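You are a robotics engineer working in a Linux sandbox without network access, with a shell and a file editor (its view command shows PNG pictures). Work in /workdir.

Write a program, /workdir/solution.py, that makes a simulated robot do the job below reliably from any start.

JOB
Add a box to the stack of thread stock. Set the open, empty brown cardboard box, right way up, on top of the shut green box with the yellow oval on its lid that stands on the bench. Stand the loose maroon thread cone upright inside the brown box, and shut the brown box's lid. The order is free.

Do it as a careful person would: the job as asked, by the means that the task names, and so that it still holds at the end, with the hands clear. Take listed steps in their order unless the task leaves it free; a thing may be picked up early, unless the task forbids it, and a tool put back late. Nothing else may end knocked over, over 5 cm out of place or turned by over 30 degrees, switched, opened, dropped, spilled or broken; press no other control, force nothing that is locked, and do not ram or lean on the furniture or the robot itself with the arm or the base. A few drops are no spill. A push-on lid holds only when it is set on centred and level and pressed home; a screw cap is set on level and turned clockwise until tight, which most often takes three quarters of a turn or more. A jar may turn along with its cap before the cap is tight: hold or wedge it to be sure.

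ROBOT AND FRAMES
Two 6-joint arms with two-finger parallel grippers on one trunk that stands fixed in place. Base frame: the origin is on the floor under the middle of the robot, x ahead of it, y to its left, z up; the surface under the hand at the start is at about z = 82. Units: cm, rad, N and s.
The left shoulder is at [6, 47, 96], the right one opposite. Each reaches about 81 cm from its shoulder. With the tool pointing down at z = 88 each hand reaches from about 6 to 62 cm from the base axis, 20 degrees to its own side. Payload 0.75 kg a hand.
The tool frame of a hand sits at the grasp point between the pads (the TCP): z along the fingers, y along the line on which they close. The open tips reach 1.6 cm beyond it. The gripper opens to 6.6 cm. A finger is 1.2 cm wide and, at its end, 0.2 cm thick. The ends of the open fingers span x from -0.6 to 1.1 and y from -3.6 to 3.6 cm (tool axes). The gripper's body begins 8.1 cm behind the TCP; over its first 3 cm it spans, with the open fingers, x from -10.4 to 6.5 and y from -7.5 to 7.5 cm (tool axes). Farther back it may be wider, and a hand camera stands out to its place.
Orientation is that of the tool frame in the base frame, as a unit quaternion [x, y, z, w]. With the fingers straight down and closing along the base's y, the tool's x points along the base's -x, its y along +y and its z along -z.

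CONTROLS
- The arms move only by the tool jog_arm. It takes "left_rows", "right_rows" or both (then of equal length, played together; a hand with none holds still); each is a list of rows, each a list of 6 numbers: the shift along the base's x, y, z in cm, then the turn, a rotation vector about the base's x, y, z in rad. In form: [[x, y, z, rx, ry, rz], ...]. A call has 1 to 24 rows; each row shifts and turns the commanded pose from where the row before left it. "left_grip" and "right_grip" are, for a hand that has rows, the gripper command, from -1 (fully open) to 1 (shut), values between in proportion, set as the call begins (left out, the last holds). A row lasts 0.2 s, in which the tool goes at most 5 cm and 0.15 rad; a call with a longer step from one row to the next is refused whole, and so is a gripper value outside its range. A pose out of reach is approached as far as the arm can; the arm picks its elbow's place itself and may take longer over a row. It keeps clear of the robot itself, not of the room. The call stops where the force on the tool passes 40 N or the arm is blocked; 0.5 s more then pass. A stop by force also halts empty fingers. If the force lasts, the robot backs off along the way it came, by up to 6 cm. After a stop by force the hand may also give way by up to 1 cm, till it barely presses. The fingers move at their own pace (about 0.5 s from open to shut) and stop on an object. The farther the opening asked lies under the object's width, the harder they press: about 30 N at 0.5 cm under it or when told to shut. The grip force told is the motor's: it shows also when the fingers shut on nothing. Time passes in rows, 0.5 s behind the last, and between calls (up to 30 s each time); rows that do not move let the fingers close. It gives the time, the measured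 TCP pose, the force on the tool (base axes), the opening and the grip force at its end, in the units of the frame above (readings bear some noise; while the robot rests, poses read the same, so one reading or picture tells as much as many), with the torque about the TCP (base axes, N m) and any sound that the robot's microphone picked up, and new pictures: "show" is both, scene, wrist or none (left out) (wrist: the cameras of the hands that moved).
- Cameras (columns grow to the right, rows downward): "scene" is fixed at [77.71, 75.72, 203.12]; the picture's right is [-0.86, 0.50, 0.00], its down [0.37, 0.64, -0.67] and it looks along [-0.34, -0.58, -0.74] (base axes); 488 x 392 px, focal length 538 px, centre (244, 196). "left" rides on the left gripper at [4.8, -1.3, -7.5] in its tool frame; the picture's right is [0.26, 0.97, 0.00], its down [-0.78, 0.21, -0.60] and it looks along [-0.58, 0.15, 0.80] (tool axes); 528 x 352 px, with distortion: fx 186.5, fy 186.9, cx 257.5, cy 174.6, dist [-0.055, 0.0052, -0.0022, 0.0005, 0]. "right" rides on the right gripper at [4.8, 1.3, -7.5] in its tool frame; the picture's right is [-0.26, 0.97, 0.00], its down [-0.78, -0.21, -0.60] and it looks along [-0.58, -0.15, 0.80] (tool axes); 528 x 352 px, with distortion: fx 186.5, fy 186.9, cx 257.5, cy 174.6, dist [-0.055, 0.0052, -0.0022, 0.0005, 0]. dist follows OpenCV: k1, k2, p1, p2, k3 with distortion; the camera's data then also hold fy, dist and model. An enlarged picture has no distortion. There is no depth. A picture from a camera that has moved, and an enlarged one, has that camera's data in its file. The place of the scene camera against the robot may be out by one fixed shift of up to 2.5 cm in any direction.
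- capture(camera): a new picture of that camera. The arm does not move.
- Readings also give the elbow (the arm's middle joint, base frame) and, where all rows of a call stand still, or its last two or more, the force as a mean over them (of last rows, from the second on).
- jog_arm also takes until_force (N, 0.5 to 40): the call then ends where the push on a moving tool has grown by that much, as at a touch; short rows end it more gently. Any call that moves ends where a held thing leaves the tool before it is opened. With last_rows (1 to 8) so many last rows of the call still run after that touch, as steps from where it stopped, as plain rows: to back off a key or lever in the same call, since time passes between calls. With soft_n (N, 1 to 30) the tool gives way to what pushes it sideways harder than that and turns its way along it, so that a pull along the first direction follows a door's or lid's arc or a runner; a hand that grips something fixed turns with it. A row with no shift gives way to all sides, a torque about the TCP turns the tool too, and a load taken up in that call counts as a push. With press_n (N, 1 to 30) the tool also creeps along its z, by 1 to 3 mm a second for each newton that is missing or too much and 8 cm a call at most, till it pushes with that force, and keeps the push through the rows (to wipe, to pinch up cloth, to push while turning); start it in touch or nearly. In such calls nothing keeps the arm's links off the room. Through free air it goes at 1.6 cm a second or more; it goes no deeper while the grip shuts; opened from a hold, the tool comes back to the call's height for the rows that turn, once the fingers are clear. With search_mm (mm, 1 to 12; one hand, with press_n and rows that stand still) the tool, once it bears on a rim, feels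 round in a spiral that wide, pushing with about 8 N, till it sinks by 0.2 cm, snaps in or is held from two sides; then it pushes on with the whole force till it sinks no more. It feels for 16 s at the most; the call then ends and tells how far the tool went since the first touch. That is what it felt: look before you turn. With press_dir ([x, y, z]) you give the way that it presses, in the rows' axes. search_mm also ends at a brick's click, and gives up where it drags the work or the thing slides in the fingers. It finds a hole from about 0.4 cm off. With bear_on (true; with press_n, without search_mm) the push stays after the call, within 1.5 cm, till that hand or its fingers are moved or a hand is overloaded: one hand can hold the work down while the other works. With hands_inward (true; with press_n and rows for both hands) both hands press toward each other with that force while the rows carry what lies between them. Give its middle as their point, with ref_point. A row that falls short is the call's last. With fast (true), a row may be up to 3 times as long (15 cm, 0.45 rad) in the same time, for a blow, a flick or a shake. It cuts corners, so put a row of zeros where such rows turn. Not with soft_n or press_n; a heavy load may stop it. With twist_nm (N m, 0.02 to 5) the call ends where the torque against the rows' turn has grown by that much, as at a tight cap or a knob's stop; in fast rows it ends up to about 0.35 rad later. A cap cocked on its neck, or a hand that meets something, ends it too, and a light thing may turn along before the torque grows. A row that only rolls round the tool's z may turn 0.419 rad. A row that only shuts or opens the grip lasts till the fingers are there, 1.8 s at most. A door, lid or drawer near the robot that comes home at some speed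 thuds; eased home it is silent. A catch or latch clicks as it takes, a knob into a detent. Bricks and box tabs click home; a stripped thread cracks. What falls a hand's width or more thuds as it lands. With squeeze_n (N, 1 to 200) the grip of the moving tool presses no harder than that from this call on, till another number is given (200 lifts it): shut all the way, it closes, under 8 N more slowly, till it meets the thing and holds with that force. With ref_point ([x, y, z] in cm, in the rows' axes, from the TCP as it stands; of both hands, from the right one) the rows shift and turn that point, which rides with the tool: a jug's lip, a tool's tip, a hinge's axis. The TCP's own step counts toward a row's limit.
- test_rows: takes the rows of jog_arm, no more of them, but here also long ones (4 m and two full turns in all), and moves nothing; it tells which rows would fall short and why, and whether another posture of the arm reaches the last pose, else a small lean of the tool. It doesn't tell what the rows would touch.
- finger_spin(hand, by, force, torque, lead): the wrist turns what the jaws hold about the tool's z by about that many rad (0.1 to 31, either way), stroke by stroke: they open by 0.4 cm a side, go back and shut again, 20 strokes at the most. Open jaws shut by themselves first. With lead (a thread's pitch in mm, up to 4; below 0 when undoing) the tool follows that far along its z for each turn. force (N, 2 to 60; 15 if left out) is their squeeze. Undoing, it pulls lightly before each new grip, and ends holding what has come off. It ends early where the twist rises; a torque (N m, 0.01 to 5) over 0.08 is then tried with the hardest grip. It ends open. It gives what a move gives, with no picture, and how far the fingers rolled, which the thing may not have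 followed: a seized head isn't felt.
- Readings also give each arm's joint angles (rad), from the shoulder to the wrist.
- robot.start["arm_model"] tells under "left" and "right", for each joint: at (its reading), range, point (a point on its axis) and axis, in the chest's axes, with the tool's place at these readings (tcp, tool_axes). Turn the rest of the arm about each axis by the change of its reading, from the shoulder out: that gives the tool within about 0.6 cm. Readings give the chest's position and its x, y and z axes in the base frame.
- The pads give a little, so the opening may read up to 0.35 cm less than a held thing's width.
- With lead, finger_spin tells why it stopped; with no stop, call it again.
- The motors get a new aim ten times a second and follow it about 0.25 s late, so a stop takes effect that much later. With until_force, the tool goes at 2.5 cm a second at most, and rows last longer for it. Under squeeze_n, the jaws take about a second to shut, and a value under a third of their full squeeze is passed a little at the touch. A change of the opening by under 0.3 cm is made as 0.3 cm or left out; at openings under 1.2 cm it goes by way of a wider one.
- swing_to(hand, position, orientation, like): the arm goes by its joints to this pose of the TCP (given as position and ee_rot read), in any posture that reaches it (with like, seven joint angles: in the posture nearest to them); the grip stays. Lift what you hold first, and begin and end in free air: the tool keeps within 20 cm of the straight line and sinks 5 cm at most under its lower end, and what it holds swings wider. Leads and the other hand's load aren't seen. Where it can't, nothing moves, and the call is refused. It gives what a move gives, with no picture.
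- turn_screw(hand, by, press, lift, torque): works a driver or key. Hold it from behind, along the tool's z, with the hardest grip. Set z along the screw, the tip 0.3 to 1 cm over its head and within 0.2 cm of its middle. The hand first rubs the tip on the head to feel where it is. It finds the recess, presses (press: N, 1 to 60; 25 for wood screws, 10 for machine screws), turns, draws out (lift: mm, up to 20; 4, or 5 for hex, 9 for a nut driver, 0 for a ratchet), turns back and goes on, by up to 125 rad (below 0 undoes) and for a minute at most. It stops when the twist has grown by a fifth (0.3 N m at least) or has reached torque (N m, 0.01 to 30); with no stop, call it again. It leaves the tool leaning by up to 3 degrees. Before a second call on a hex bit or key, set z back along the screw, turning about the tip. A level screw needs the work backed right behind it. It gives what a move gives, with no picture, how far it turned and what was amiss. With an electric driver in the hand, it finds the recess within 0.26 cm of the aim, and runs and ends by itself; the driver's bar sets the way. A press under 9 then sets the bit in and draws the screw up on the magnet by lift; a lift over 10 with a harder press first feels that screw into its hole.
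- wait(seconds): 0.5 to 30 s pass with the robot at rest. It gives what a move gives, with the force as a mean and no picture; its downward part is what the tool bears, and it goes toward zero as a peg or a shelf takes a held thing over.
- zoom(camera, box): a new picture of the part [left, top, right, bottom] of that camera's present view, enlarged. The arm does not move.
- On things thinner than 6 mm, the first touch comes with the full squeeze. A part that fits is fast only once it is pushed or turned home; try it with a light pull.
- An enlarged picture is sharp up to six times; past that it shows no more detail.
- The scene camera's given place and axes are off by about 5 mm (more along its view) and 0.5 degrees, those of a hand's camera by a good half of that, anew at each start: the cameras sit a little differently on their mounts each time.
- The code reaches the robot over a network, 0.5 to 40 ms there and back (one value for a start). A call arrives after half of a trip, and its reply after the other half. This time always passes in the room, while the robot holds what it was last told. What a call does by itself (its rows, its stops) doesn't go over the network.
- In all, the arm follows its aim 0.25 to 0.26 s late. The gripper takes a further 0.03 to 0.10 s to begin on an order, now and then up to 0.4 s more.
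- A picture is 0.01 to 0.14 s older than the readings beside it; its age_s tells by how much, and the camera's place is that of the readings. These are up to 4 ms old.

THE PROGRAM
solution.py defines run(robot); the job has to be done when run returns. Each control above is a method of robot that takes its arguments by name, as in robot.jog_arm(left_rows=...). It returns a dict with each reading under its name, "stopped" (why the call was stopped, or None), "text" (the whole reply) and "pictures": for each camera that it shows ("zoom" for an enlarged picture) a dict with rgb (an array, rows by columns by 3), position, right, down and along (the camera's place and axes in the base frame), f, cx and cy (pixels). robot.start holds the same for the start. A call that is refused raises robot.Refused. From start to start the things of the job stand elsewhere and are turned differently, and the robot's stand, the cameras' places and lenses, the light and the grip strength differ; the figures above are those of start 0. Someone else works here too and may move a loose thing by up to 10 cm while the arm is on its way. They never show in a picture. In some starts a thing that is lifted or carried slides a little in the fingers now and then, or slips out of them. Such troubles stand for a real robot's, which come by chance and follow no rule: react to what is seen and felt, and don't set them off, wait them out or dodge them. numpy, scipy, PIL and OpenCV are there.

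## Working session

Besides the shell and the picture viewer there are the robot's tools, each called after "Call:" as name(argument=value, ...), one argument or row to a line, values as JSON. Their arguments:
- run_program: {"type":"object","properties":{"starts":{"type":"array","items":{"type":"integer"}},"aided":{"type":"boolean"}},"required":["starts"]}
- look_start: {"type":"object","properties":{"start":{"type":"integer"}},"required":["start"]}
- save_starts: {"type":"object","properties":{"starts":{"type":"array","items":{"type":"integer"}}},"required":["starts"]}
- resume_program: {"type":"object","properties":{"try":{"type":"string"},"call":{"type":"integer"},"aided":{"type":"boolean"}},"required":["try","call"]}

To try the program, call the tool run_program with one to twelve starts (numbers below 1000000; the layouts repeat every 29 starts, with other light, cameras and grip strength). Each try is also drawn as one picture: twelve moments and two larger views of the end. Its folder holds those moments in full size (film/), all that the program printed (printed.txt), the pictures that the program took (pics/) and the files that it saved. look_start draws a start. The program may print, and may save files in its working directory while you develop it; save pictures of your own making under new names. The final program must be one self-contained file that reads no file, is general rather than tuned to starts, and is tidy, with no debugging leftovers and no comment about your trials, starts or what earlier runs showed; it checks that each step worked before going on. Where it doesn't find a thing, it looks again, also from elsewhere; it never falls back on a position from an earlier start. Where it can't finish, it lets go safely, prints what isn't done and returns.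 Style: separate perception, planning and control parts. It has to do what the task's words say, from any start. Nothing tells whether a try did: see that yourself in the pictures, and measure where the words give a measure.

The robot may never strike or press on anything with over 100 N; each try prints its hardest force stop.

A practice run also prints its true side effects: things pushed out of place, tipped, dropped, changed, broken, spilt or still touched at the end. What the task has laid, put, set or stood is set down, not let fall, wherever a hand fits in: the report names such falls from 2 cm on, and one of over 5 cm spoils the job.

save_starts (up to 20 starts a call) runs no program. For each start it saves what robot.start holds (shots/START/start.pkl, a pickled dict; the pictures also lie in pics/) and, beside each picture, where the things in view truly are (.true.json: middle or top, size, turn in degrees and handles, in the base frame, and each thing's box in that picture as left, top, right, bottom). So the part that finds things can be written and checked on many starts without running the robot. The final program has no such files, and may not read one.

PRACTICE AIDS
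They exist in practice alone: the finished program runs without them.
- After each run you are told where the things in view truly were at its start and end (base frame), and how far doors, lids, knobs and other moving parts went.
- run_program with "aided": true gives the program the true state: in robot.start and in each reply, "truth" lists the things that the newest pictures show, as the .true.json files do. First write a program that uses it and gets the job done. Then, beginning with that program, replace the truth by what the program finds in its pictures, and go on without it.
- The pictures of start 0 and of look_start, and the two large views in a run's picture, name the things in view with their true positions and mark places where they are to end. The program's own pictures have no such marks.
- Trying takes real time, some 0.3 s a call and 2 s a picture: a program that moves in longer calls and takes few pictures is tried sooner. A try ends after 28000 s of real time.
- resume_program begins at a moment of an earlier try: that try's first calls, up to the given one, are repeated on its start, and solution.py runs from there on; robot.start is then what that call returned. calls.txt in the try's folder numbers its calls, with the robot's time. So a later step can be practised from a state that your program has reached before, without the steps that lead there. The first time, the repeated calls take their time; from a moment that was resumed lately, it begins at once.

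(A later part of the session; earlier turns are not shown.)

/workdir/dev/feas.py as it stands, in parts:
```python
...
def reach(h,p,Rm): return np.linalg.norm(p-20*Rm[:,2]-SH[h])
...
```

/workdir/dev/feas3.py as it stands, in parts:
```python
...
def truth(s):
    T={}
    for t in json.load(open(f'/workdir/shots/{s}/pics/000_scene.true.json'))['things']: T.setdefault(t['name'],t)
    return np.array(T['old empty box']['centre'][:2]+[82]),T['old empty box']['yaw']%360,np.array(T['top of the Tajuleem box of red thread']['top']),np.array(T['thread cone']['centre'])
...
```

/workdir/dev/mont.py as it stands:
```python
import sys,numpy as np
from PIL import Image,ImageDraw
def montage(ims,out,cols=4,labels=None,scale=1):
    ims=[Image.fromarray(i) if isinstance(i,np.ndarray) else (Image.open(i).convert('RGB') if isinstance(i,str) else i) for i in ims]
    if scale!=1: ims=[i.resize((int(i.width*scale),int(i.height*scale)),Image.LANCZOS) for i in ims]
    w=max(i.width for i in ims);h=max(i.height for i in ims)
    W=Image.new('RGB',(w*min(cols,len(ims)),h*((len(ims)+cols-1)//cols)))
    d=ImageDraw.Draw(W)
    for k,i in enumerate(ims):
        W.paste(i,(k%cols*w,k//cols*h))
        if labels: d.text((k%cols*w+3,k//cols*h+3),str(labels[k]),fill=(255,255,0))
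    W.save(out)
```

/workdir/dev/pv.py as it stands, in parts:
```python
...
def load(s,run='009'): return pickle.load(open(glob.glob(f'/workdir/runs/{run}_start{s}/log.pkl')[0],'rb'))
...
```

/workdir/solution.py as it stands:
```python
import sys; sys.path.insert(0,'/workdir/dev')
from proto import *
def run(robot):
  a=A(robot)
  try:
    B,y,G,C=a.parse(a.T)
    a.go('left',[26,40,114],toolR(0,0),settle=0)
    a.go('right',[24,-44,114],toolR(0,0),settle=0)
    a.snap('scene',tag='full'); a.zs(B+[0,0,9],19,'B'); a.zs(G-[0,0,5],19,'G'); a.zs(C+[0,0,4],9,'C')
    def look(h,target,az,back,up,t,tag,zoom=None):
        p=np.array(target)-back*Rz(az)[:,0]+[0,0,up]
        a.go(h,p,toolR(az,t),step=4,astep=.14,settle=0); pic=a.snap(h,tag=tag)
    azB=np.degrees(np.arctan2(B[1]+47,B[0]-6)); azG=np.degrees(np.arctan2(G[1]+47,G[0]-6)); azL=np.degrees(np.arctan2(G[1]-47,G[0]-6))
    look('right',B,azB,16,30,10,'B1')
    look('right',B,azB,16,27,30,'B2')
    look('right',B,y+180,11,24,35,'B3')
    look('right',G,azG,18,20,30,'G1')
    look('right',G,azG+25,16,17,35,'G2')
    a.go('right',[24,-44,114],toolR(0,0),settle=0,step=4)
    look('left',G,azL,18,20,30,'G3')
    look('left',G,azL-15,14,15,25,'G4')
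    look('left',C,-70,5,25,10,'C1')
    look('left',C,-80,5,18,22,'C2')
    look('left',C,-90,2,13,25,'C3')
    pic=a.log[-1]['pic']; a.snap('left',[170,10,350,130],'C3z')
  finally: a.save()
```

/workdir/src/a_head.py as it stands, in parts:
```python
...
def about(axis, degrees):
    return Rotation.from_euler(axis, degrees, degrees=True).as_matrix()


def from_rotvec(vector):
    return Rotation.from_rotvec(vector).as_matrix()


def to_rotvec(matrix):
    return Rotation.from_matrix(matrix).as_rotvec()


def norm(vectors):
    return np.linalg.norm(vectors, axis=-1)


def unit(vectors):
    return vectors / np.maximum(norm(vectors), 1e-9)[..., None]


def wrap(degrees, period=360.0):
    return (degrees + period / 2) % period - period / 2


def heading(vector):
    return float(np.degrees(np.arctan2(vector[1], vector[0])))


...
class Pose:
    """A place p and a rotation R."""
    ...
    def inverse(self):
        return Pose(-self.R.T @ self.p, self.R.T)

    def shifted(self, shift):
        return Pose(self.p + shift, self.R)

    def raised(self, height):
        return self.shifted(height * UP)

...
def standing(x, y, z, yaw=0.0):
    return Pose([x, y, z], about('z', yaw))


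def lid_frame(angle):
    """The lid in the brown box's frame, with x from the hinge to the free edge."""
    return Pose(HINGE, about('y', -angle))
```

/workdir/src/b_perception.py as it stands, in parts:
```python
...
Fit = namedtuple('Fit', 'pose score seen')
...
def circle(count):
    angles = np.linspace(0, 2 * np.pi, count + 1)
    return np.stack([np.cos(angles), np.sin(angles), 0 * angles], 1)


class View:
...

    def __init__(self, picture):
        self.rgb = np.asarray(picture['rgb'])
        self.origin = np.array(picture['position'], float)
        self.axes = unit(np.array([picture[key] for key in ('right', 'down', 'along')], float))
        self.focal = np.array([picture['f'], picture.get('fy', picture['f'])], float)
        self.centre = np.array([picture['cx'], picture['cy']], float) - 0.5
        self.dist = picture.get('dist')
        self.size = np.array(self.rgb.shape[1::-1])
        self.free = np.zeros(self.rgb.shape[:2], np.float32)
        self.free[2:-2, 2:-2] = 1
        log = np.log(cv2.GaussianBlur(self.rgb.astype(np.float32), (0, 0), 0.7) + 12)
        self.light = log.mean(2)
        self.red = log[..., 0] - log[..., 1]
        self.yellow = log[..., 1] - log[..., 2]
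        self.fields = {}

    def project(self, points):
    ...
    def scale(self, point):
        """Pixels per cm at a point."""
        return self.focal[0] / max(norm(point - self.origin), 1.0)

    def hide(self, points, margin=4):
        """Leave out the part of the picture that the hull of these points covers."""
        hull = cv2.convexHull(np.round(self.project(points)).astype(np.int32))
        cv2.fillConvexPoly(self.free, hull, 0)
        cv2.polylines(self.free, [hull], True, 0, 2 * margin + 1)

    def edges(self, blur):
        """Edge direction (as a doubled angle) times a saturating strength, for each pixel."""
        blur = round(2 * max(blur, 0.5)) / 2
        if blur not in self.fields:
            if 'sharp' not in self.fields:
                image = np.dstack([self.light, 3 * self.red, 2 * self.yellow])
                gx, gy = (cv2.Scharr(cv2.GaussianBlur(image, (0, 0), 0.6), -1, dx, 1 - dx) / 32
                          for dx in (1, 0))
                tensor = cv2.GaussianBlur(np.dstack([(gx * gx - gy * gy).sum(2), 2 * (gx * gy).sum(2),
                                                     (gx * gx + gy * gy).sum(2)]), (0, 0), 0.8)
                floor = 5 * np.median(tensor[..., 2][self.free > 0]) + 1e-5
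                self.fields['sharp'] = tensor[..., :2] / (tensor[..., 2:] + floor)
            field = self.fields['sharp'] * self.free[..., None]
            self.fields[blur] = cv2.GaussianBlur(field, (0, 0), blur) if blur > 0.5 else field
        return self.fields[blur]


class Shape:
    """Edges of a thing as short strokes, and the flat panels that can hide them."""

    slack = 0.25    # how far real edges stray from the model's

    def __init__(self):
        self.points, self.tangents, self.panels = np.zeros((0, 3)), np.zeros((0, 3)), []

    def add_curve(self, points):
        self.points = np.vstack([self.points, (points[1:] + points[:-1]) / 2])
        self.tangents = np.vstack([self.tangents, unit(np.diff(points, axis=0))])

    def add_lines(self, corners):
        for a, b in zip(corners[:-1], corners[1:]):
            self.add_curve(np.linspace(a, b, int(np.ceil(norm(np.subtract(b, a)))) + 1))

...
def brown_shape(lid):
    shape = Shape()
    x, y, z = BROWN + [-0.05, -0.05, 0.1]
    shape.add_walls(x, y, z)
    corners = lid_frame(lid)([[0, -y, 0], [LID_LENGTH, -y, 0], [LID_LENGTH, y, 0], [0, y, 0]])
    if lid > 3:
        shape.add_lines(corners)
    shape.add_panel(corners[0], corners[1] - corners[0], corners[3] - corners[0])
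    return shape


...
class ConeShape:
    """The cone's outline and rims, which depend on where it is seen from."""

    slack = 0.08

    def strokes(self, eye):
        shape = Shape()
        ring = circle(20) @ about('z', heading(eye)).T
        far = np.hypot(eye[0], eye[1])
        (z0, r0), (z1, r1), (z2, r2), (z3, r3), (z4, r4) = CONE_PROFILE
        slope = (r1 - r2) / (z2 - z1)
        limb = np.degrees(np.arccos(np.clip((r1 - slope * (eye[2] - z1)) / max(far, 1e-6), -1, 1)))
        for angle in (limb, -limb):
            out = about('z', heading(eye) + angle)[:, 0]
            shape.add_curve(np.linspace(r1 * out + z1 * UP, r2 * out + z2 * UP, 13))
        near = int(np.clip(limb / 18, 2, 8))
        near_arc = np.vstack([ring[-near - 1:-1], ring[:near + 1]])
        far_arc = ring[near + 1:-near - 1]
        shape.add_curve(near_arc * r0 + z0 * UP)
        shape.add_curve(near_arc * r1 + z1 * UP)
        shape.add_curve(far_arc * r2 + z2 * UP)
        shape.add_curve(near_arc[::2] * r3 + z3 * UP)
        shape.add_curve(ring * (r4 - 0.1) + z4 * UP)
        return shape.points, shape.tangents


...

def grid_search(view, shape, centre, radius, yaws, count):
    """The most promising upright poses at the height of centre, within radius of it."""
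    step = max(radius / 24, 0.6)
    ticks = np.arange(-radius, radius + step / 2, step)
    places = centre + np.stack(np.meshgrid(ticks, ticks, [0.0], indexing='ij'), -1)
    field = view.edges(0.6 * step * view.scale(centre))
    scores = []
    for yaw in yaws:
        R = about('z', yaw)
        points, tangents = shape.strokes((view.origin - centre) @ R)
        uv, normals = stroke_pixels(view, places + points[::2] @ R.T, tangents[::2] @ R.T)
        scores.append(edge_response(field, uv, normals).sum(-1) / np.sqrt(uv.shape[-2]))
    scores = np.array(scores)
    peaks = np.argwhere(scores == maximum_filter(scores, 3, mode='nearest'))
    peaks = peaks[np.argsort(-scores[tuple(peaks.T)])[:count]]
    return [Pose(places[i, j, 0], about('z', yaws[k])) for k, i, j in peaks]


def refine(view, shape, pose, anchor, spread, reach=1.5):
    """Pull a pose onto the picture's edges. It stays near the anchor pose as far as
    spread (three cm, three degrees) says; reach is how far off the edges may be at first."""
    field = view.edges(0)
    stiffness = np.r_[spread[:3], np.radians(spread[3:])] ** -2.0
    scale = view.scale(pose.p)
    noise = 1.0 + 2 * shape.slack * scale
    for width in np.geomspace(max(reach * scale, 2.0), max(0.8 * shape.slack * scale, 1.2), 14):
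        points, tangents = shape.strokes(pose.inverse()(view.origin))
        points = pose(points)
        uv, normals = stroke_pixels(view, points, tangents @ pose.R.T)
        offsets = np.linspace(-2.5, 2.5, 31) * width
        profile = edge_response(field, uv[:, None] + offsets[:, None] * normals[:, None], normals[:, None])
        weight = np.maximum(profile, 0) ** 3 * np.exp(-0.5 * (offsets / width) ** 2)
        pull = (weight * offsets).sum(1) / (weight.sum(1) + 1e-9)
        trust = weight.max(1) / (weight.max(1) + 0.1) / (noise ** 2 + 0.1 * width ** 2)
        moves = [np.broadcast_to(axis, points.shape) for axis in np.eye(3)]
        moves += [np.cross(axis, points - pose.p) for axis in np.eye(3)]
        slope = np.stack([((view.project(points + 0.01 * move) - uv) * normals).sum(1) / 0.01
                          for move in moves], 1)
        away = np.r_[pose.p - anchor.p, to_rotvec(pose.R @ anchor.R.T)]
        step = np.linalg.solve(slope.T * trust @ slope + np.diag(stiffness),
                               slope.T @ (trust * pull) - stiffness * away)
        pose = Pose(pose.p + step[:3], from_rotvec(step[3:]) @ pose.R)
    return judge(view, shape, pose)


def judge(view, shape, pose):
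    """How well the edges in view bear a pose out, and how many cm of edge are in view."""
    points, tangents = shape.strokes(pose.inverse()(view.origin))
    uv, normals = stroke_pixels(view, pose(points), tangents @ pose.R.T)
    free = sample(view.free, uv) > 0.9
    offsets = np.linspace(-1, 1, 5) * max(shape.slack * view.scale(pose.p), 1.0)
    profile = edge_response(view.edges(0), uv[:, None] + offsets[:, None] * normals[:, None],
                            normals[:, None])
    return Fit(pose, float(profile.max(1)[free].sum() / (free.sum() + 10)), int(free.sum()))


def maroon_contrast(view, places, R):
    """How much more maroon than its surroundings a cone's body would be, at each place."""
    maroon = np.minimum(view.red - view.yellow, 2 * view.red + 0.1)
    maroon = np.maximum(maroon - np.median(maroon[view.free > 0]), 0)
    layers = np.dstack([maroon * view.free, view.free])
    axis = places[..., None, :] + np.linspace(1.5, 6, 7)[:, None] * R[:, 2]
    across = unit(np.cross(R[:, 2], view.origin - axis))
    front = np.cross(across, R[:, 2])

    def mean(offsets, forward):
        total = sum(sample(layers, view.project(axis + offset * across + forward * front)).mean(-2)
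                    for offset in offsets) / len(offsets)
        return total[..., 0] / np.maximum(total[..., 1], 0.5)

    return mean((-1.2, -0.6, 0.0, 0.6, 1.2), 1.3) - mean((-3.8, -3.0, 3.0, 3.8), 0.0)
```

```bash
cd /workdir; python - <<'E'
p='src/b_perception.py'; s=open(p).read()
s=s.replace('''    def __init__(self, picture):
        self.rgb = np.asarray(picture['rgb'])
        self.origin = np.array(picture['position'], float)
        self.axes = unit(np.array([picture[key] for key in ('right', 'down', 'along')], float))
''','''    def __init__(self, picture, correction=Pose([0, 0, 0])):
        self.rgb = np.asarray(picture['rgb'])
        self.origin = correction(picture['position'])
        self.axes = unit(np.array([picture[key] for key in ('right', 'down', 'along')], float))
        self.axes = self.axes @ correction.R.T
''')
s=s.replace('''    def edges(self, blur):''','''    def hide_balls(self, centres, radii):
        for centre, uv, radius in zip(centres, self.project(centres), radii):
            cv2.circle(self.free, (int(uv[0]), int(uv[1])), int(radius * self.scale(centre)), 0, -1)

    def edges(self, blur):''')
s=s.replace("floor = 5 * np.median(tensor[..., 2][self.free > 0]) + 1e-5","floor = 5 * self.typical(tensor[..., 2]) + 1e-5")
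s=s.replace("maroon - np.median(maroon[view.free > 0])","maroon - view.typical(maroon)")
s=s.replace('''    def hide(self, points, margin=4):''','''    def typical(self, image):
        return np.median(image[self.free > 0]) if self.free.any() else np.median(image)

    def hide(self, points, margin=4):''')
s=s.replace('''    if lid > 3:
        shape.add_lines(corners)
''','''    clear_of_rim = 0.6 / (LID_LENGTH * np.sin(np.radians(np.clip(lid, 0.1, 90))))
    if clear_of_rim < 1:
        ends = corners[[0, 3]] + clear_of_rim * (corners[[1, 2]] - corners[[0, 3]])
        shape.add_lines([ends[0], corners[1], corners[2], ends[1]])
''')
s=s.replace("(free.sum() + 10)","(free.sum() + shape.doubt)")
s=s.replace("    slack = 0.25    # how far real edges stray from the model's\n","    slack = 0.25    # how far real edges stray from the model's\n    doubt = 20      # strokes counted as missed, so that a few lucky ones do not make a fit\n")
s=s.replace("    slack = 0.08\n","    slack = 0.08\n    doubt = 10\n")
s=s.replace('''def grid_search(view, shape, centre, radius, yaws, count):
    """The most promising upright poses at the height of centre, within radius of it."""
    step = max(radius / 24, 0.6)
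    ticks = np.arange(-radius, radius + step / 2, step)
    places = centre + np.stack(np.meshgrid(ticks, ticks, [0.0], indexing='ij'), -1)
''','''def grid(centre, radius, step):
    ticks = np.arange(-radius, radius + step / 2, step)
    return centre + np.stack(np.meshgrid(ticks, ticks, [0.0], indexing='ij'), -1)[:, :, 0]


def best_peaks(scores, count, width=3):
    peaks = np.argwhere(scores == maximum_filter(scores, width, mode='nearest'))
    return peaks[np.argsort(-scores[tuple(peaks.T)])[:count]]


def grid_search(view, shape, guess, radius, turns, count):
    """The most promising poses that the guess can be slid and turned to on its level."""
    step = max(radius / 20, 2.5 * shape.slack, 0.4)
    centre = guess.p
    places = grid(centre, radius, step)[:, :, None]
    rotations = [about('z', turn) @ guess.R for turn in turns]
''')
s=s.replace('''    for yaw in yaws:
        R = about('z', yaw)
''','''    for R in rotations:
''')
s=s.replace('''    scores = np.array(scores)
    peaks = np.argwhere(scores == maximum_filter(scores, 3, mode='nearest'))
    peaks = peaks[np.argsort(-scores[tuple(peaks.T)])[:count]]
    return [Pose(places[i, j, 0], about('z', yaws[k])) for k, i, j in peaks]
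''','''    return [Pose(places[i, j, 0], rotations[k]) for k, i, j in best_peaks(np.array(scores), count)]
''')
s=s.replace('''def refine(view, shape, pose, anchor, spread, reach=1.5):
    """Pull a pose onto the picture's edges. It stays near the anchor pose as far as
    spread (three cm, three degrees) says; reach is how far off the edges may be at first."""
''','''def refine(view, shape, pose, anchor, spread):
    """Pull a pose onto the picture's edges. It stays near the anchor pose as far as
    spread (three lengths, three angles) says."""
''')
s=s.replace("max(reach * scale, 2.0)","max(6 * shape.slack * scale, 2.0)")
s+='''

def locate(view, shape, guess, spread, radius, turn, count=8):
    """The best fit of a shape within a radius and a turn of the guess."""
    turns = np.arange(-turn, turn + 1, 6)
    seeds = [guess] + grid_search(view, shape, guess, radius, turns, count)
    return max((refine(view, shape, seed, seed, spread) for seed in seeds), key=lambda fit: fit.score)


def lid_angle(view, pose):
    """The brown box's lid angle that the most edges bear out."""
    def support(angle):
        fit = judge(view, brown_shape(angle), pose)
        return fit.score * (fit.seen + Shape.doubt) - 0.4 * fit.seen
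    return float(max(range(0, 131, 2), key=support))


def locate_cone(view, guess, spread, radius, turns=(0,)):
    """The best fit of the cone, by outline and colour, near a standing or lying guess."""
    places = grid(guess.p, radius, 0.6)
    rotations = [about('z', turn) @ guess.R for turn in turns]
    contrast = np.array([maroon_contrast(view, places, R) for R in rotations])
    best = Fit(guess, 0.0, 0)
    for k, i, j in best_peaks(contrast, 2 + len(turns) // 4, (3, 7, 7)):
        if contrast[k, i, j] < 0.08:
            break
        seed = Pose(places[i, j], rotations[k])
        fit = locate(view, ConeShape(), seed, spread, 2.4, 0 if len(turns) == 1 else 12, 4)
        colour = min(maroon_contrast(view, fit.pose.p, fit.pose.R) / 0.2, 1.0)
        if fit.score * colour > best.score:
            best = fit._replace(score=float(fit.score * colour))
    return best
'''
open(p,'w').write(s)
E
cat > src/c_planning.py <<'E'

# ======================================================================================
# Planning
# ======================================================================================

Block = namedtuple('Block', 'pose half')
Transfer = namedtuple('Transfer', 'grasp goal')

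STACK_SETBACK = 2.0     # the brown box sits this much toward the green box's near end
PINCH_HEIGHT = 8.1
PINCH_OPENING = 4.2
CONE_GRIP_HEIGHT = 7.1
CONE_RELEASE_OPENING = 4.6
CARRY_GAP = 4.0


def tool_rotation(azimuth, lean):
    """Fingers that lean from straight down toward an azimuth, the camera on the low side."""
    return about('z', azimuth) @ about('y', 180 - lean)


def blend(a, b, share):
    return Pose(a.p + share * (b.p - a.p), from_rotvec(share * to_rotvec(b.R @ a.R.T)) @ a.R)


def steps_between(a, b, length, radians):
    return int(np.ceil(max(norm(b.p - a.p) / length, norm(to_rotvec(b.R @ a.R.T)) / radians, 1e-3)))


def hand_balls(side, opening):
    """The hand as balls in the tool frame: rows of x, y, z and radius."""
    balls = [(x, sign * (opening / 2 + y), z, 0.0) for sign in (-1, 1)
             for z, x0, x1, y in FINGER for x in (x0, (x0 + x1) / 2, x1)]
    balls += [(x, y, -9.35, 1.5) for y in np.linspace(-6.3, 6.3, 7) for x in (-0.6, 1.3)]
    balls += [(x, y, z, 2.0) for y in (-0.8, 0.8) for x, z in ((-7.5, -13.5), (-9.5, -12.6))]
    camera_y = -1.3 if side == 'left' else 1.3
    balls += [(5.4, camera_y, -8.3, 1.4), (3.5, camera_y, -9.0, 0.6), (-0.7, 0, -12.5, 3.0),
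              (-5, 0, -13.5, 1.5), (0, 0, -16.5, 3.5), (0, 0, -20, 3.8)]
    return np.array(balls)


def cone_balls(hold):
    return np.array([[*hold([0, 0, z]), radius] for z, radius in ((1.6, 2.5), (4.5, 2.1), (7.0, 1.8))])


def brown_blocks(box, lid):
    """The walls of the brown box, and last its lid and the lid's flap."""
    x, y, z = BROWN - [WALL / 2, WALL / 2, 0]
    blocks = [Block(box @ Pose([sign * x, 0, z / 2]), [WALL / 2, BROWN[1], z / 2]) for sign in (-1, 1)]
    blocks += [Block(box @ Pose([0, sign * y, z / 2]), [BROWN[0], WALL / 2, z / 2]) for sign in (-1, 1)]
    flap = box @ lid_frame(lid)
    return blocks + [Block(flap @ Pose([LID_LENGTH / 2, 0, 0]), [6.1, 10.1, 0.2]),
                     Block(flap @ Pose([LID_LENGTH - 0.4, 0, -0.8]), [0.3, 9.8, 0.8])]


def solid_block(pose, size):
    return Block(pose @ Pose([0, 0, size[2] / 2]), size * [1, 1, 0.5])


BENCH = Block(Pose([0, 0, BENCH_Z - 5]), [200, 200, 5])


def gap(centres, radii, blocks):
    """The least distance between some balls and some blocks."""
    least = np.inf
    for pose, half in blocks:
        out = np.abs((centres - pose.p) @ pose.R) - half
        least = min(least, (norm(np.maximum(out, 0)) + np.minimum(out.max(1), 0) - radii).min())
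    return least


class Reach:
    """What one arm can reach, and the room that it takes up."""

    EASY, LIMIT = 52.0, 57.0    # from shoulder to wrist

    def __init__(self, side, start):
        model = start['arm_model'][side]
        chest = Pose(start['chest position'], np.array(start['chest axes'], float).T)
        self.side = side
        self.shoulder, elbow, wrist = chest(model['point'])[[1, 3, 5]]
        self.upper, self.fore = norm(elbow - self.shoulder), norm(wrist - elbow)
        self.hand = norm(chest(model['tcp']) - wrist)

    def wrist(self, tool):
        return tool.p - self.hand * tool.R[:, 2]

    def stretch(self, tool):
        return norm(self.wrist(tool) - self.shoulder)

    def outward(self, point):
        return unit((point - self.shoulder) * [1, 1, 0])

    def elbow(self, wrist):
        line = wrist - self.shoulder
        length = np.clip(norm(line), 5.0, self.upper + self.fore - 0.1)
        rise = np.arcsin(unit(line)[2]) + np.arccos(
            (self.upper ** 2 + length ** 2 - self.fore ** 2) / (2 * self.upper * length))
        return self.shoulder + self.upper * (np.cos(rise) * self.outward(wrist) + np.sin(rise) * UP)

    def strain(self, tool):
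        """0 for an easy pose; over 1 where the arm is stretched or a joint is near its end."""
        wrist = self.wrist(tool)
        forearm = unit(wrist - self.elbow(wrist))
        out = self.outward(wrist)
        level = np.array([-out[1], out[0], 0.0])
        bend_axis = unit(np.cross(forearm, tool.R[:, 2]))
        bend, twist, roll = np.arccos(np.clip(
            [forearm @ tool.R[:, 2], level @ bend_axis, bend_axis @ tool.R[:, 1]], -1, 1))
        stretch = norm(wrist - self.shoulder)
        return max(0.0, (stretch - self.EASY) / (self.LIMIT - self.EASY), (26 - stretch) / 6,
                   (bend - 1.95) / 0.2, (0.5 - bend) / 0.25, (twist - 1.5) / 0.5, (roll - 2.5) / 0.35,
                   (0.3 - out[0]) / 0.5)

    def drawn_in(self, tool, limit=LIMIT):
        """The pose, shifted level toward the shoulder as far as the reach demands."""
        line = self.wrist(tool) - self.shoulder
        excess = np.hypot(line[0], line[1]) - np.sqrt(max(limit ** 2 - line[2] ** 2, 100.0))
        return tool.shifted(-max(excess, 0.0) * self.outward(self.wrist(tool)))

    def leaned_out(self, tool, limit=LIMIT):
        """The pose, turned about its grasp point as far as the reach demands."""
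        axis = unit(np.cross(tool.R[:, 2], tool.p - self.shoulder))
        for angle in np.radians(np.arange(0, 41)):
            pose = Pose(tool.p, from_rotvec(angle * axis) @ tool.R)
            if self.stretch(pose) <= limit:
                break
        return pose

    def balls(self, tool, carried):
        """Centres and radii of the given balls on the tool, and of the arm."""
        wrist = self.wrist(tool)
        elbow = self.elbow(wrist)
        arm = np.vstack([np.linspace(wrist, elbow, 11)[1:], np.linspace(elbow, self.shoulder, 7)])
        return np.vstack([tool(carried[:, :3]), arm]), np.r_[carried[:, 3], np.full(len(arm), 3.2)]

    def clearance(self, tools, carried, blocks):
        centres, radii = zip(*(self.balls(tool, carried) for tool in tools))
        return gap(np.vstack(centres), np.concatenate(radii), blocks)

    def facing_out(self, azimuth, distance, z, lean=0.0):
        spot = self.shoulder * [1, 1, 0] + about('z', azimuth) @ [distance, 0, z]
        return Pose(spot, tool_rotation(azimuth, lean))


def route(reach, start, goal, carried, blocks, detours=()):
    """Waypoints to the goal: straight, over the top or by a detour, whichever keeps clearest."""
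    def lifted(pose, z):
        return reach.drawn_in(pose.raised(max(z - pose.p[2], 0)), reach.LIMIT - 1)

    def cost(waypoints):
        total = len(waypoints)
        for a, b in zip([start] + waypoints, waypoints):
            count = steps_between(a, b, 2.0, 0.12)
            for share in np.arange(1, count + 1) / count:
                tool = reach.drawn_in(blend(a, b, share), reach.LIMIT + 1)
                room = reach.clearance([tool], carried, blocks)
                total += 0.3 + max(4 - room, 0) ** 3 + 20 * max(reach.strain(tool) - 1, 0)
        return total

    home = reach.facing_out(heading(goal.p - reach.shoulder), 26, BENCH_Z + 31, 15)
    options = [[goal]] + [list(detour) + [goal] for detour in detours]
    for z in BENCH_Z + np.array([19, 27, 33, 39]):
        options += [[lifted(start, z), goal], [lifted(goal, z), goal],
                    [lifted(start, z), lifted(goal, z), goal],
                    [lifted(start, z), home, lifted(goal, z), goal]]
    return min(options, key=cost)


def parking_pose(reach, eye, sights):
    """A resting pose in which the arm hides least of the given points from the eye."""
    outward = 1 if reach.side == 'left' else -1
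    lines = np.vstack([np.linspace(point, eye, 40) for point in sights])

    def merit(tool):
        centres, radii = reach.balls(tool, hand_balls(reach.side, FULL_OPEN))
        return min((norm(centres[:, None] - lines) - radii[:, None]).min(), 6.0)

    return max((reach.facing_out(outward * azimuth, distance, BENCH_Z + 30)
                for azimuth in (0, 15, 30) for distance in (24, 19)), key=merit)


def stack_pose(green):
    """Where the brown box goes: in line with the green box, its hinge toward the left arm."""
    yaw = 270 + wrap(green.yaw - 270, 180)
    return standing(*green.p[:2], green.p[2] + GREEN[2], yaw) @ Pose([0, -STACK_SETBACK, 0])


def wall_grasps(side, lid):
    """Pinches on the brown box's walls that clear its lid, each with its drawback."""
    options = []
    for lean in range(-10, 61, 5):
        for end, x in itertools.product((-1, 1), (-0.7, 0.8, 2.3)):
            spot = [x, end * (BROWN[1] - WALL / 2), PINCH_HEIGHT]
            options.append((Pose(spot, tool_rotation(180, lean)), 0.12 * (x + 0.7)))
        for azimuth, y in itertools.product((-90, 90), (-3, 0, 3)):
            spot = [BROWN[0] - WALL / 2, y, PINCH_HEIGHT]
            options.append((Pose(spot, tool_rotation(azimuth, lean)), 0.1 * abs(y)))
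    balls = hand_balls(side, PINCH_OPENING)
    blocks = brown_blocks(Pose([0, 0, 0]), lid)
    grasps = []
    for grasp, drawback in options:
        centres = grasp(balls[:, :3])
        lid_room, wall_room = (gap(centres, balls[:, 3], part) for part in (blocks[4:], blocks[:4]))
        if lid_room > 1.5 and wall_room > 0.5:
            grasps.append((grasp, drawback + 0.2 * max(3.5 - lid_room, 0) + 0.5 * max(1.5 - wall_room, 0)))
    return grasps


def plan_transfer(reach, box, lid, green):
    """How to pinch the brown box and where to take it: onto the green box or, if no single
    grasp reaches both places, first to a handier place on the bench."""
    grasps = wall_grasps(reach.side, lid)
    drawbacks = np.array([drawback for _, drawback in grasps])
    balls = hand_balls(reach.side, PINCH_OPENING)
    blocks = [solid_block(green, GREEN)]

    def costs(pose):
        values = []
        for grasp, _ in grasps:
            tool = pose @ grasp
            strain = max(reach.strain(tool), reach.strain(tool.raised(CARRY_GAP)))
            room = reach.clearance([tool], balls, blocks) if strain < 1.5 else 0.0
            values.append(strain ** 2 + 30 * max(strain - 1, 0) + 3 * max(2 - room, 0) ** 2)
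        return np.array(values)

    goal = stack_pose(green)
    here, there = costs(box) + drawbacks, costs(goal)
    best = np.argmin(here + there)
    plans = [((here + there)[best], Transfer(grasps[best][0], goal))]
    if plans[0][0] > 2.5:
        for x, y, yaw in itertools.product((0, 4), (-24, -29), range(160, 281, 20)):
            rest = standing(green.p[0] + x, green.p[1] + y, BENCH_Z, yaw)
            between = costs(rest)
            best = np.argmin(here + between)
            total = 2.0 + (here + between)[best] + (between + drawbacks + there).min()
            plans.append((total, Transfer(grasps[best][0], rest)))
    return min(plans, key=lambda plan: plan[0])[1]


def carry_waypoints(reach, start, end, height):
    """Tool poses that lift a load to a height, draw it toward the arm and take it over the end."""
    top = start.raised(max(height - start.p[2], 2.5))
    lift = top.p[2] - start.p[2]
    if lift < 6:
        return [reach.drawn_in(top), Pose([*end.p[:2], top.p[2]], end.R)]
    top = reach.drawn_in(top.shifted(-3 * reach.outward(top.p)), reach.LIMIT - 3)
    return [start.raised(2.5), top, Pose([*end.p[:2], top.p[2]], end.R)]


def cone_hold(lean):
    """The cone in the tool frame when it is taken with this lean."""
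    return Pose([0, 0, CONE_GRIP_HEIGHT], tool_rotation(0, lean)).inverse()


def entry_poses(reach, inside, rise):
    """Tool poses from above the box down to the pose inside it."""
    return [reach.leaned_out(inside.raised(height)) for height in np.linspace(rise, 0, 6)]


def plan_insertion(reach, box, lid, holds):
    """Of the given holds on the cone, the one that enters the box best, and the cone's pose."""
    balls = hand_balls(reach.side, CONE_RELEASE_OPENING)
    blocks = brown_blocks(box, lid)
    options = []
    for hold, x, y, turn in itertools.product(holds, (0, 1, 2), np.arange(-6, 4, 1.5), range(-30, 111, 10)):
        cone = box @ standing(x, y, WALL, turn)
        tool = cone @ hold.inverse()
        strain = reach.strain(tool)
        if strain < 1.4:
            penalty = 0.5 * strain ** 2 + 5 * max(strain - 1, 0)
            options.append((min(reach.clearance([tool], balls, blocks), 2.2) - penalty, penalty, hold, cone))
    options.sort(key=lambda option: -option[0])

    def merit(option):
        _, penalty, hold, cone = option
        poses = entry_poses(reach, cone @ hold.inverse(), 11.5)
        return min(reach.clearance(poses, np.vstack([balls, cone_balls(hold)]), blocks), 2.2) - penalty

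    return max(options[:60], key=merit)[2:] if options else None


def plan_cone_grasp(reach, cone, leans, blocks):
    """A tool pose on the standing cone, with the earliest of the leans that has room."""
    balls = hand_balls(reach.side, FULL_OPEN)
    ahead = heading(cone - reach.shoulder)

    def cost(option):
        rank, turn, tool = option
        poses = [tool, tool.raised(3), tool.raised(7)]
        strain = max(reach.strain(pose) for pose in poses)
        room = reach.clearance(poses, balls, blocks)
        return (3 * rank + abs(turn) / 100 + strain ** 2 + 30 * max(strain - 1, 0)
                + max(3 - room, 0) ** 2 + 30 * max(0.8 - room, 0))

    return min(((rank, turn, Pose(cone + CONE_GRIP_HEIGHT * UP, tool_rotation(ahead + turn, lean)))
                for rank, lean in enumerate(leans) for turn in range(-90, 91, 10)), key=cost)[2]


def plan_lid_sweep(reach, box, lid):
    """Poses of the shut fingers whose tips push the lid over from behind, down to the rim."""
    body = hand_balls(reach.side, 0.0)
    body = body[body[:, 2] < -2]
    angles = np.r_[np.arange(lid + 22, 14, -9.0), 12.0]

    def poses(y, radius, turn, lean):
        R = box.R @ tool_rotation(turn, lean)
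        return [Pose((box @ lid_frame(angle))([radius, y, 0.3]) - 1.6 * R[:, 2], R) for angle in angles]

    def cost(option):
        tools = poses(*option)
        strain = max(reach.strain(tool) for tool in tools)
        room = min(reach.clearance([tool], body, brown_blocks(box, min(angle, lid)))
                   for tool, angle in zip(tools[::3], angles[::3]))
        y, radius, turn, lean = option
        return (strain ** 2 + 30 * max(strain - 1, 0) + max(1.2 - room, 0) * 5
                + abs(y) / 15 + abs(radius - 9.5) / 4 + abs(turn) / 60 + abs(lean - 45) / 40)

    return poses(*min(itertools.product((-1, -3, -5), (9.5, 8.5), (0, 15, 30), (45, 52, 60)), key=cost))

E
cat > dev/t5.py <<'E'
from pv import *
from feas3 import truth
for s in range(29):
    st=pickle.load(open(f'/workdir/shots/{s}/start.pkl','rb'))
    B,y,G,c=truth(s); Rr,Rl=Reach('right',st),Reach('left',st)
    box=standing(*B,y); green=standing(G[0],G[1],82,-90); out=f'{s} G{G[:2]} y{y:.0f} '
    t0=time.time()
    for k in range(3):
        T=plan_transfer(Rr,box,110,green); g=T.grasp
        out+='| %s t%d a%d %.1f/%.1f ->%s %d '%(g.p[:2],np.degrees(np.arccos(-g.R[2,2])),heading(-g.R[:,0]),Rr.stretch((box@g).raised(4)),Rr.stretch((T.goal@g).raised(4)),(T.goal.p-green.p)[:2],T.goal.yaw%360)
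        box=T.goal
        if box.p[2]>90: break
    print(out,'%.1fs'%(time.time()-t0))
for G in[(40,0),(40,5),(45,0),(45,5),(45,10),(45,15),(50,0),(50,5),(50,10),(52,-2)]:
    box=stack_pose(standing(*G,82,-90)); t0=time.time()
    hold,cone=plan_insertion(Rl,box,110,[cone_hold(l) for l in range(10,46,5)]); tool=cone@hold.inverse()
    P=entry_poses(Rl,tool,11.5); t1=time.time()
    S=plan_lid_sweep(Rl,box,110)
    print(G,'lean %.0f'%np.degrees(np.arccos(-tool.R[2,2])),box.inverse()(cone.p),'az %.0f'%cone.yaw,'reach %.1f'%Rl.stretch(tool),'clear',np.array([Rl.clearance([p],np.vstack([hand_balls('left',4.6),cone_balls(hold)]),brown_blocks(box,110)) for p in P]),'toplean %.0f'%np.degrees(np.arccos(-P[0].R[2,2])),'%.1fs'%(t1-t0),'| lid',box.inverse()(S[-1].p),'%.0f %.0f %.1f'%(heading(S[0].R[:,2]),np.degrees(np.arccos(-S[0].R[2,2])),max(Rl.stretch(p) for p in S)))
E
cd dev; python t5.py
```

```text
0 G[45.  5.] y114 | [5.8 0. ] t4 a-89 51.4/48.1 ->[  0. -24.] 180 | [-0.7 -9.8] t34 a180 49.4/56.0 ->[-2.  0.] 270  0.8s
1 G[50. 10.] y142 | [5.8 0. ] t24 a-89 50.4/50.1 ->[  0. -24.] 199 | [-0.7 -9.8] t34 a180 51.3/62.2 ->[-2.  0.] 270  1.3s
2 G[50.  5.] y127 | [5.8 0. ] t24 a-89 51.9/48.0 ->[  0. -24.] 199 | [-0.7 -9.8] t34 a180 47.6/58.6 ->[-2.  0.] 270  1.3s
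3 G[45. 15.] y230 | [-0.7 -9.8] t34 a180 52.9/63.7 ->[-2.  0.] 270  0.6s
4 G[45.  5.] y173 | [-0.7 -9.8] t34 a180 51.3/56.0 ->[-2.  0.] 270  0.1s
5 G[45. 10.] y134 | [5.8 0. ] t15 a-89 51.4/47.3 ->[  0. -24.] 199 | [-0.7 -9.8] t34 a180 48.5/59.8 ->[-2.  0.] 270  1.5s
6 G[45.  5.] y155 | [-0.7  9.8] t29 a180 51.6/38.1 ->[  0. -24.] 180 | [-0.7 -9.8] t34 a180 49.4/56.0 ->[-2.  0.] 270  0.7s
7 G[50.  0.] y233 | [-0.7 -9.8] t34 a180 47.0/55.2 ->[-2.  0.] 270  0.1s
8 G[45.  0.] y125 | [5.8 0. ] t0 a-89 51.8/45.6 ->[  0. -24.] 160 | [-0.7 -9.8] t29 a180 51.2/53.9 ->[-2.  0.] 270  0.7s
9 G[45.  5.] y151 | [5.8 0. ] t0 a-89 50.8/47.1 ->[  0. -24.] 180 | [-0.7 -9.8] t34 a180 49.4/56.0 ->[-2.  0.] 270  0.7s
10 G[40.  0.] y130 | [5.8 0. ] t4 a-89 50.5/40.6 ->[  0. -24.] 160 | [-0.7 -9.8] t29 a180 48.0/51.5 ->[-2.  0.] 270  0.7s
11 G[45. 10.] y139 | [5.8 0. ] t4 a-89 50.7/48.5 ->[  0. -24.] 199 | [-0.7 -9.8] t34 a180 48.4/59.7 ->[-2.  0.] 270  1.3s
12 G[40.  5.] y217 | [-0.7 -9.8] t29 a180 42.3/55.3 ->[-2.  0.] 270  0.1s
13 G[45. 10.] y138 | [5.8 0. ] t4 a-89 50.4/48.5 ->[  0. -24.] 199 | [-0.7 -9.8] t34 a180 48.5/59.7 ->[-2.  0.] 270  1.3s
14 G[45.  5.] y203 | [-0.7 -9.8] t34 a180 47.3/56.0 ->[-2.  0.] 270  0.1s
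15 G[50.  5.] y244 | [-0.7 -9.8] t34 a180 42.6/58.6 ->[-2.  0.] 270  0.6s
16 G[40.  0.] y104 | [ 5.8 -3. ] t9 a-89 56.9/56.8 ->[-2.  0.] 270  0.1s
17 G[45.  5.] y188 | [-0.7  9.8] t29 a180 53.1/38.1 ->[  0. -24.] 180 | [-0.7 -9.8] t34 a180 49.3/55.9 ->[-2.  0.] 270  0.7s
18 G[40.  5.] y221 | [-0.7 -9.8] t34 a180 46.2/53.7 ->[-2.  0.] 270  0.1s
19 G[40.  0.] y169 | [-0.7 -9.8] t29 a180 52.9/51.5 ->[-2.  0.] 270  0.1s
20 G[40.  0.] y174 | [-0.7 -9.8] t29 a180 54.0/51.5 ->[-2.  0.] 270  0.1s
21 G[50.  5.] y125 | [5.8 0. ] t4 a-89 51.0/49.5 ->[  0. -24.] 199 | [-0.7 -9.8] t34 a180 47.6/58.5 ->[-2.  0.] 270  1.4s
22 G[40.  0.] y255 | [-0.7 -9.8] t29 a180 40.6/51.5 ->[-2.  0.] 270  0.1s
23 G[50.  0.] y127 | [5.8 0. ] t9 a-89 51.2/46.5 ->[  0. -24.] 180 | [-0.7 -9.8] t34 a180 48.9/55.2 ->[-2.  0.] 270  0.7s
24 G[50. 10.] y253 | [-0.7 -9.8] t34 a180 49.7/62.2 ->[-2.  0.] 270  0.6s
25 G[40.  5.] y161 | [-0.7 -9.8] t34 a180 52.2/53.7 ->[-2.  0.] 270  0.1s
26 G[50.  0.] y231 | [-0.7 -9.8] t34 a180 44.8/55.1 ->[-2.  0.] 270  0.1s
27 G[45.  5.] y188 | [-0.7 -9.8] t34 a180 54.8/56.0 ->[-2.  0.] 270  0.1s
28 G[45.  5.] y151 | [5.8 0. ] t4 a-89 51.9/46.0 ->[  0. -24.] 180 | [-0.7 -9.8] t34 a180 49.4/56.0 ->[-2.  0.] 270  0.7s
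(40, 0) lean 25 [ 2.  -1.5  0.4] az -60 reach 54.5 clear [2.09 0.97 0.86 1.1  1.1  0.61] toplean 35 0.7s | lid [ 2.1 -1.  13.2] -90 45 53.8
(40, 5) lean 10 [ 1.  -3.   0.4] az -60 reach 54.5 clear [2.86 1.83 1.86 2.1  2.1  1.33] toplean 22 0.8s | lid [ 2.1 -1.  13.2] -90 45 50.9
(45, 0) lean 45 [ 0.  -6.   0.4] az -0 reach 53.6 clear [2.98 1.5  1.1  1.1  0.43 0.21] toplean 49 0.6s | lid [ 1.84 -1.   12.87] -90 60 52.6
(45, 5) lean 15 [ 1.  -3.   0.4] az -60 reach 55.4 clear [2.09 1.6  1.3  1.3  1.69 0.9 ] toplean 29 0.9s | lid [ 2.1 -3.  13.2] -90 45 52.8
(45, 10) lean 10 [ 1.  -3.   0.4] az -60 reach 53.7 clear [2.99 2.   2.03 2.1  2.1  1.33] toplean 20 0.8s | lid [ 2.1 -1.  13.2] -90 45 51.8
(45, 15) lean 10 [ 1.  -1.5  0.4] az -60 reach 51.6 clear [3.27 2.34 2.1  2.1  2.1  1.35] toplean 14 1.4s | lid [ 2.1 -1.  13.2] -90 45 50.0
(50, 0) lean 45 [ 0.  -6.   0.4] az -0 reach 55.4 clear [2.61 1.56 1.32 1.15 0.43 0.21] toplean 52 0.5s | lid [ 1.89 -1.36 12.87] -75 60 53.1
(50, 5) lean 40 [ 0.  -6.   0.4] az -0 reach 52.2 clear [2.87 1.4  1.1  1.1  0.72 0.24] toplean 42 0.7s | lid [ 2.01 -1.33 13.05] -75 52 52.8
(50, 10) lean 10 [ 1.  -3.   0.4] az -60 reach 56.9 clear [2.42 1.53 1.43 1.41 1.9  1.33] toplean 28 1.0s | lid [ 2.14 -1.29 13.2 ] -75 45 52.7
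(52, -2) lean 45 [ 1.  -6.   0.4] az -10 reach 56.7 clear [ 1.03  0.23  0.28  0.64  0.36 -0.03] toplean 56 0.5s | lid [ 1.89 -5.36 12.87] -75 60 53.0
```

```bash
cd /workdir; cat > src/d_control.py <<'E'

# ======================================================================================
# Control
# ======================================================================================

class Setback(Exception):
    """A step did not go as planned; the job looks at things again and carries on."""


class Arm:
    """Moves one hand along poses, and makes up for the sag and friction of its joints."""

    FREE, CARRY, FINE = (4.0, 0.13), (2.4, 0.08), (1.2, 0.05)   # cm and rad in the longest row

    def __init__(self, robot, side):
        self.robot, self.side = robot, side
        self.reach = Reach(side, robot.start)
        self.readings = robot.start
        self.skew = np.eye(3)       # from the orientation as read to the one the cameras show
        self.resync()

    def read(self, name):
        return self.readings[f'{self.side}_{name}']

    @property
    def tool(self):
        return Pose(self.read('position'), self.skew @ Rotation.from_quat(self.read('ee_rot')).as_matrix())

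    @property
    def opening(self):
        return self.read('width')

    def resync(self):
        self.aim = self.tool
        self.command = Pose(self.aim.p, self.skew.T @ self.aim.R)
        self.bias = np.zeros(6)

    def correct_skew(self, R):
        """Take note that the hand is truly turned by R from where it was thought to be."""
        self.skew = R @ self.skew
        self.aim = Pose(self.aim.p, R @ self.aim.R)

    def jog(self, rows, **options):
        self.readings = self.robot.jog_arm(**{f'{self.side}_rows': rows}, **options)
        if self.readings['stopped']:
            self.resync()
            raise Setback(f'the {self.side} arm stopped: {self.readings["stopped"]}')

    def play(self, poses):
        rows = []
        for pose in poses:
            command = Pose(pose.p + self.bias[:3], from_rotvec(self.bias[3:]) @ self.skew.T @ pose.R)
            count = steps_between(self.command, command, 4.8, 0.145)
            row = np.r_[command.p - self.command.p, to_rotvec(command.R @ self.command.R.T)] / count
            rows += [row.tolist()] * count
            self.command, self.aim = command, pose
        for first in range(0, len(rows), 24):
            self.jog(rows[first:first + 24])

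    def error(self):
        tool = self.tool
        return np.r_[self.aim.p - tool.p, to_rotvec(self.aim.R @ tool.R.T)]

    def learn(self, gain=1.0):
        limit = [5, 5, 5, 0.25, 0.25, 0.25]
        self.bias = np.clip(self.bias + gain * self.error(), np.negative(limit), limit)

    def glide(self, goal, pace):
        """Ease along the straight line to the goal, as far as it is within reach."""
        start = self.aim
        count = steps_between(start, goal, pace[0] / 1.5, pace[1] / 1.5)
        pieces = -(-count // 22)
        shares = np.arange(1, -(-count // pieces) + 1) / -(-count // pieces)
        for piece in range(pieces):
            self.play([self.reach.drawn_in(blend(start, goal, (piece + share) / pieces), Reach.LIMIT + 1.5)
                       for share in shares ** 2 * (3 - 2 * shares)])

    def settle(self, tolerance=0.25):
        for _ in range(3):
            error = self.error()
            if norm(error[:3]) < tolerance and norm(error[3:]) < tolerance / 12:
                break
            self.learn()
            self.play([self.aim])

    def follow(self, waypoints, pace, tolerance=0.25):
        for waypoint in waypoints[:-1]:
            self.glide(waypoint, pace)
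            self.settle(1.2)
        self.glide(waypoints[-1], pace)
        self.settle(tolerance)

    def creep(self, waypoints, stride=1.6):
        """Go in short strides, each of which makes up for the error of the one before."""
        for goal in waypoints:
            start = self.aim
            count = steps_between(start, goal, stride, 0.08)
            for share in np.arange(1, count + 1) / count:
                self.glide(blend(start, goal, share), self.FINE)
                self.learn(0.8)

    def grip(self, opening, **options):
        value = float(np.clip(1 - 2 * opening / FULL_OPEN, -1, 1))
        self.jog([[0.0] * 6], **{f'{self.side}_grip': value}, **options)

E
cat > dev/build.py <<'E'
import sys,glob
s=''.join(open(f).read() for f in sorted(glob.glob('/workdir/src/*.py')))
for f in sys.argv[1:]: s+='\n'+open(f).read()
open('/workdir/solution.py','w').write(s)
compile(s,'solution','exec'); print(len(s.splitlines()),'lines')
E
cat > dev/x1.py <<'E'
def run(robot):
    np.set_printoptions(precision=2,suppress=True,linewidth=200)
    f=open('x.txt','w')
    R,L=Arm(robot,'right'),Arm(robot,'left')
    def P(a,t): print(t,'d %.1f'%a.reach.stretch(a.tool),'err',-a.error()[:3],np.degrees(-a.error()[3:]).round(1),'F',a.read('force'),'%.0f'%norm(np.array(a.read('force'))),'bias',a.bias[:3],file=f,flush=True)
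    g=[t for t in robot.start['truth'] if t['name'].startswith('top of the Taj')][0]['top']
    Reach.LIMIT=59
    for a,o,az in((L,R,-50),(R,L,55)):
        o.follow([o.reach.facing_out(0,24,112)],Arm.FREE,1)
        a.follow([a.reach.facing_out(0,24,116)],Arm.FREE,1)
        def pose(d,z=112):
            return a.reach.drawn_in(a.reach.facing_out(az,90,z,45),d)
        a.follow([pose(50)],Arm.FREE); P(a,'start')
        for d in (54,56,57,58,59,59.6,59,58,57,55):
            try:
                a.glide(pose(d),Arm.CARRY); P(a,d); a.settle(); P(a,'  s')
                if d in(57,58,59):
                    a.creep([pose(d).raised(-3)]); P(a,'  dn'); a.creep([pose(d)]); P(a,'  up')
            except Setback as e: print(e,file=f); P(a,'stop')
    R.grip(0)
    top=Pose(np.array(g)+[-8,0,1.2],tool_rotation(80,45))
    R.follow([top.raised(4)],Arm.CARRY); R.creep([top.raised(1.5)]); P(R,'pre')
    for z in np.arange(1,-2.6,-.5):
        try: R.glide(top.raised(z),Arm.FINE); P(R,'z%.1f'%z)
        except Setback as e: print(e,file=f); break
    R.glide(top.raised(4),Arm.FINE)
E
python dev/build.py dev/x1.py
```

```text
886 lines
```

Call:
run_program(
  starts=[14],
  aided=true,
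)

```text
start 14: the program ran to its end; ended at 124 s after 121 calls; force stops 0; side effects: none; picture: runs/010_start14/film.png
truly, at the start (base frame, cm): old empty box middle [48.8, -17.5, 86.8], turned -157.0 degrees; top of the Tajuleem box of red thread top [45.0, 5.0, 93.8], turned -90.0 degrees; thread cone middle [43.1, 36.3, 86.4], turned -16.0 degrees; heap box top [48.8, -17.5, 82.3], turned -157.0 degrees; lid middle [56.3, -14.4, 98.0], turned to 110.0 degrees (shut 0.0, open 130.0); lid middle [45.0, 4.4, 93.6], turned to -0.0 degrees (shut 0.0, open 130.0); Tajuleem box of red thread middle [45.0, 5.0, 87.7], turned -90.0 degrees
truly, at the end (base frame, cm): old empty box middle [48.8, -17.5, 86.8], turned -157.0 degrees; top of the Tajuleem box of red thread top [45.1, 5.1, 93.8], turned -90.0 degrees; thread cone middle [43.1, 36.3, 86.4], turned -16.0 degrees; heap box top [48.8, -17.5, 82.3], turned -157.0 degrees; lid middle [56.3, -14.4, 98.0], turned to 110.0 degrees (shut 0.0, open 130.0); lid middle [45.1, 4.6, 93.6], turned to -0.0 degrees (shut 0.0, open 130.0); Tajuleem box of red thread middle [45.1, 5.1, 87.7], turned -90.0 degrees; sample drawer middle [44.7, 6.0, 70.2], slid to 0.0 (shut 0.0, open 32.0); thread cone middle [64.0, 27.0, 87.4], turned 20.0 degrees; rubber stamp middle [56.0, 38.0, 85.9], turned -90.0 degrees; thread cone middle [72.0, 20.0, 87.4], turned -80.0 degrees; index card middle [55.5, 53.5, 82.1], turned -90.0 degrees; thread cone middle [72.0, 28.0, 87.4], turned 70.0 degrees; nail brush middle [57.0, 69.0, 83.7], turned -90.0 degrees
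truly, parts that move: lid turns from 0 (shut) to 130 (open) degrees: 110 at the start, 110 to 110 on the way, 110 at the end; lid turns from 0 (shut) to 130 (open) degrees: -0 at the start, -0 to -0 on the way, -0 at the end; stationery drawer slides from 0 (shut) to 320 (open) mm: 0 at the start, 0 to 0 on the way, 0 at the end; lid turns from 0 (shut) to 130 (open) degrees: 110 at the start, 110 to 110 on the way, 110 at the end; sample drawer slides from 0 (shut) to 320 (open) mm: 0 at the start, 0 to 0 on the way, 0 at the end; lid turns from 0 (shut) to 130 (open) degrees: -0 at the start, -0 to -0 on the way, -0 at the end; lid turns from 0 (shut) to 130 (open) degrees: -0 at the start, -0 to -0 on the way, -0 at the end
```

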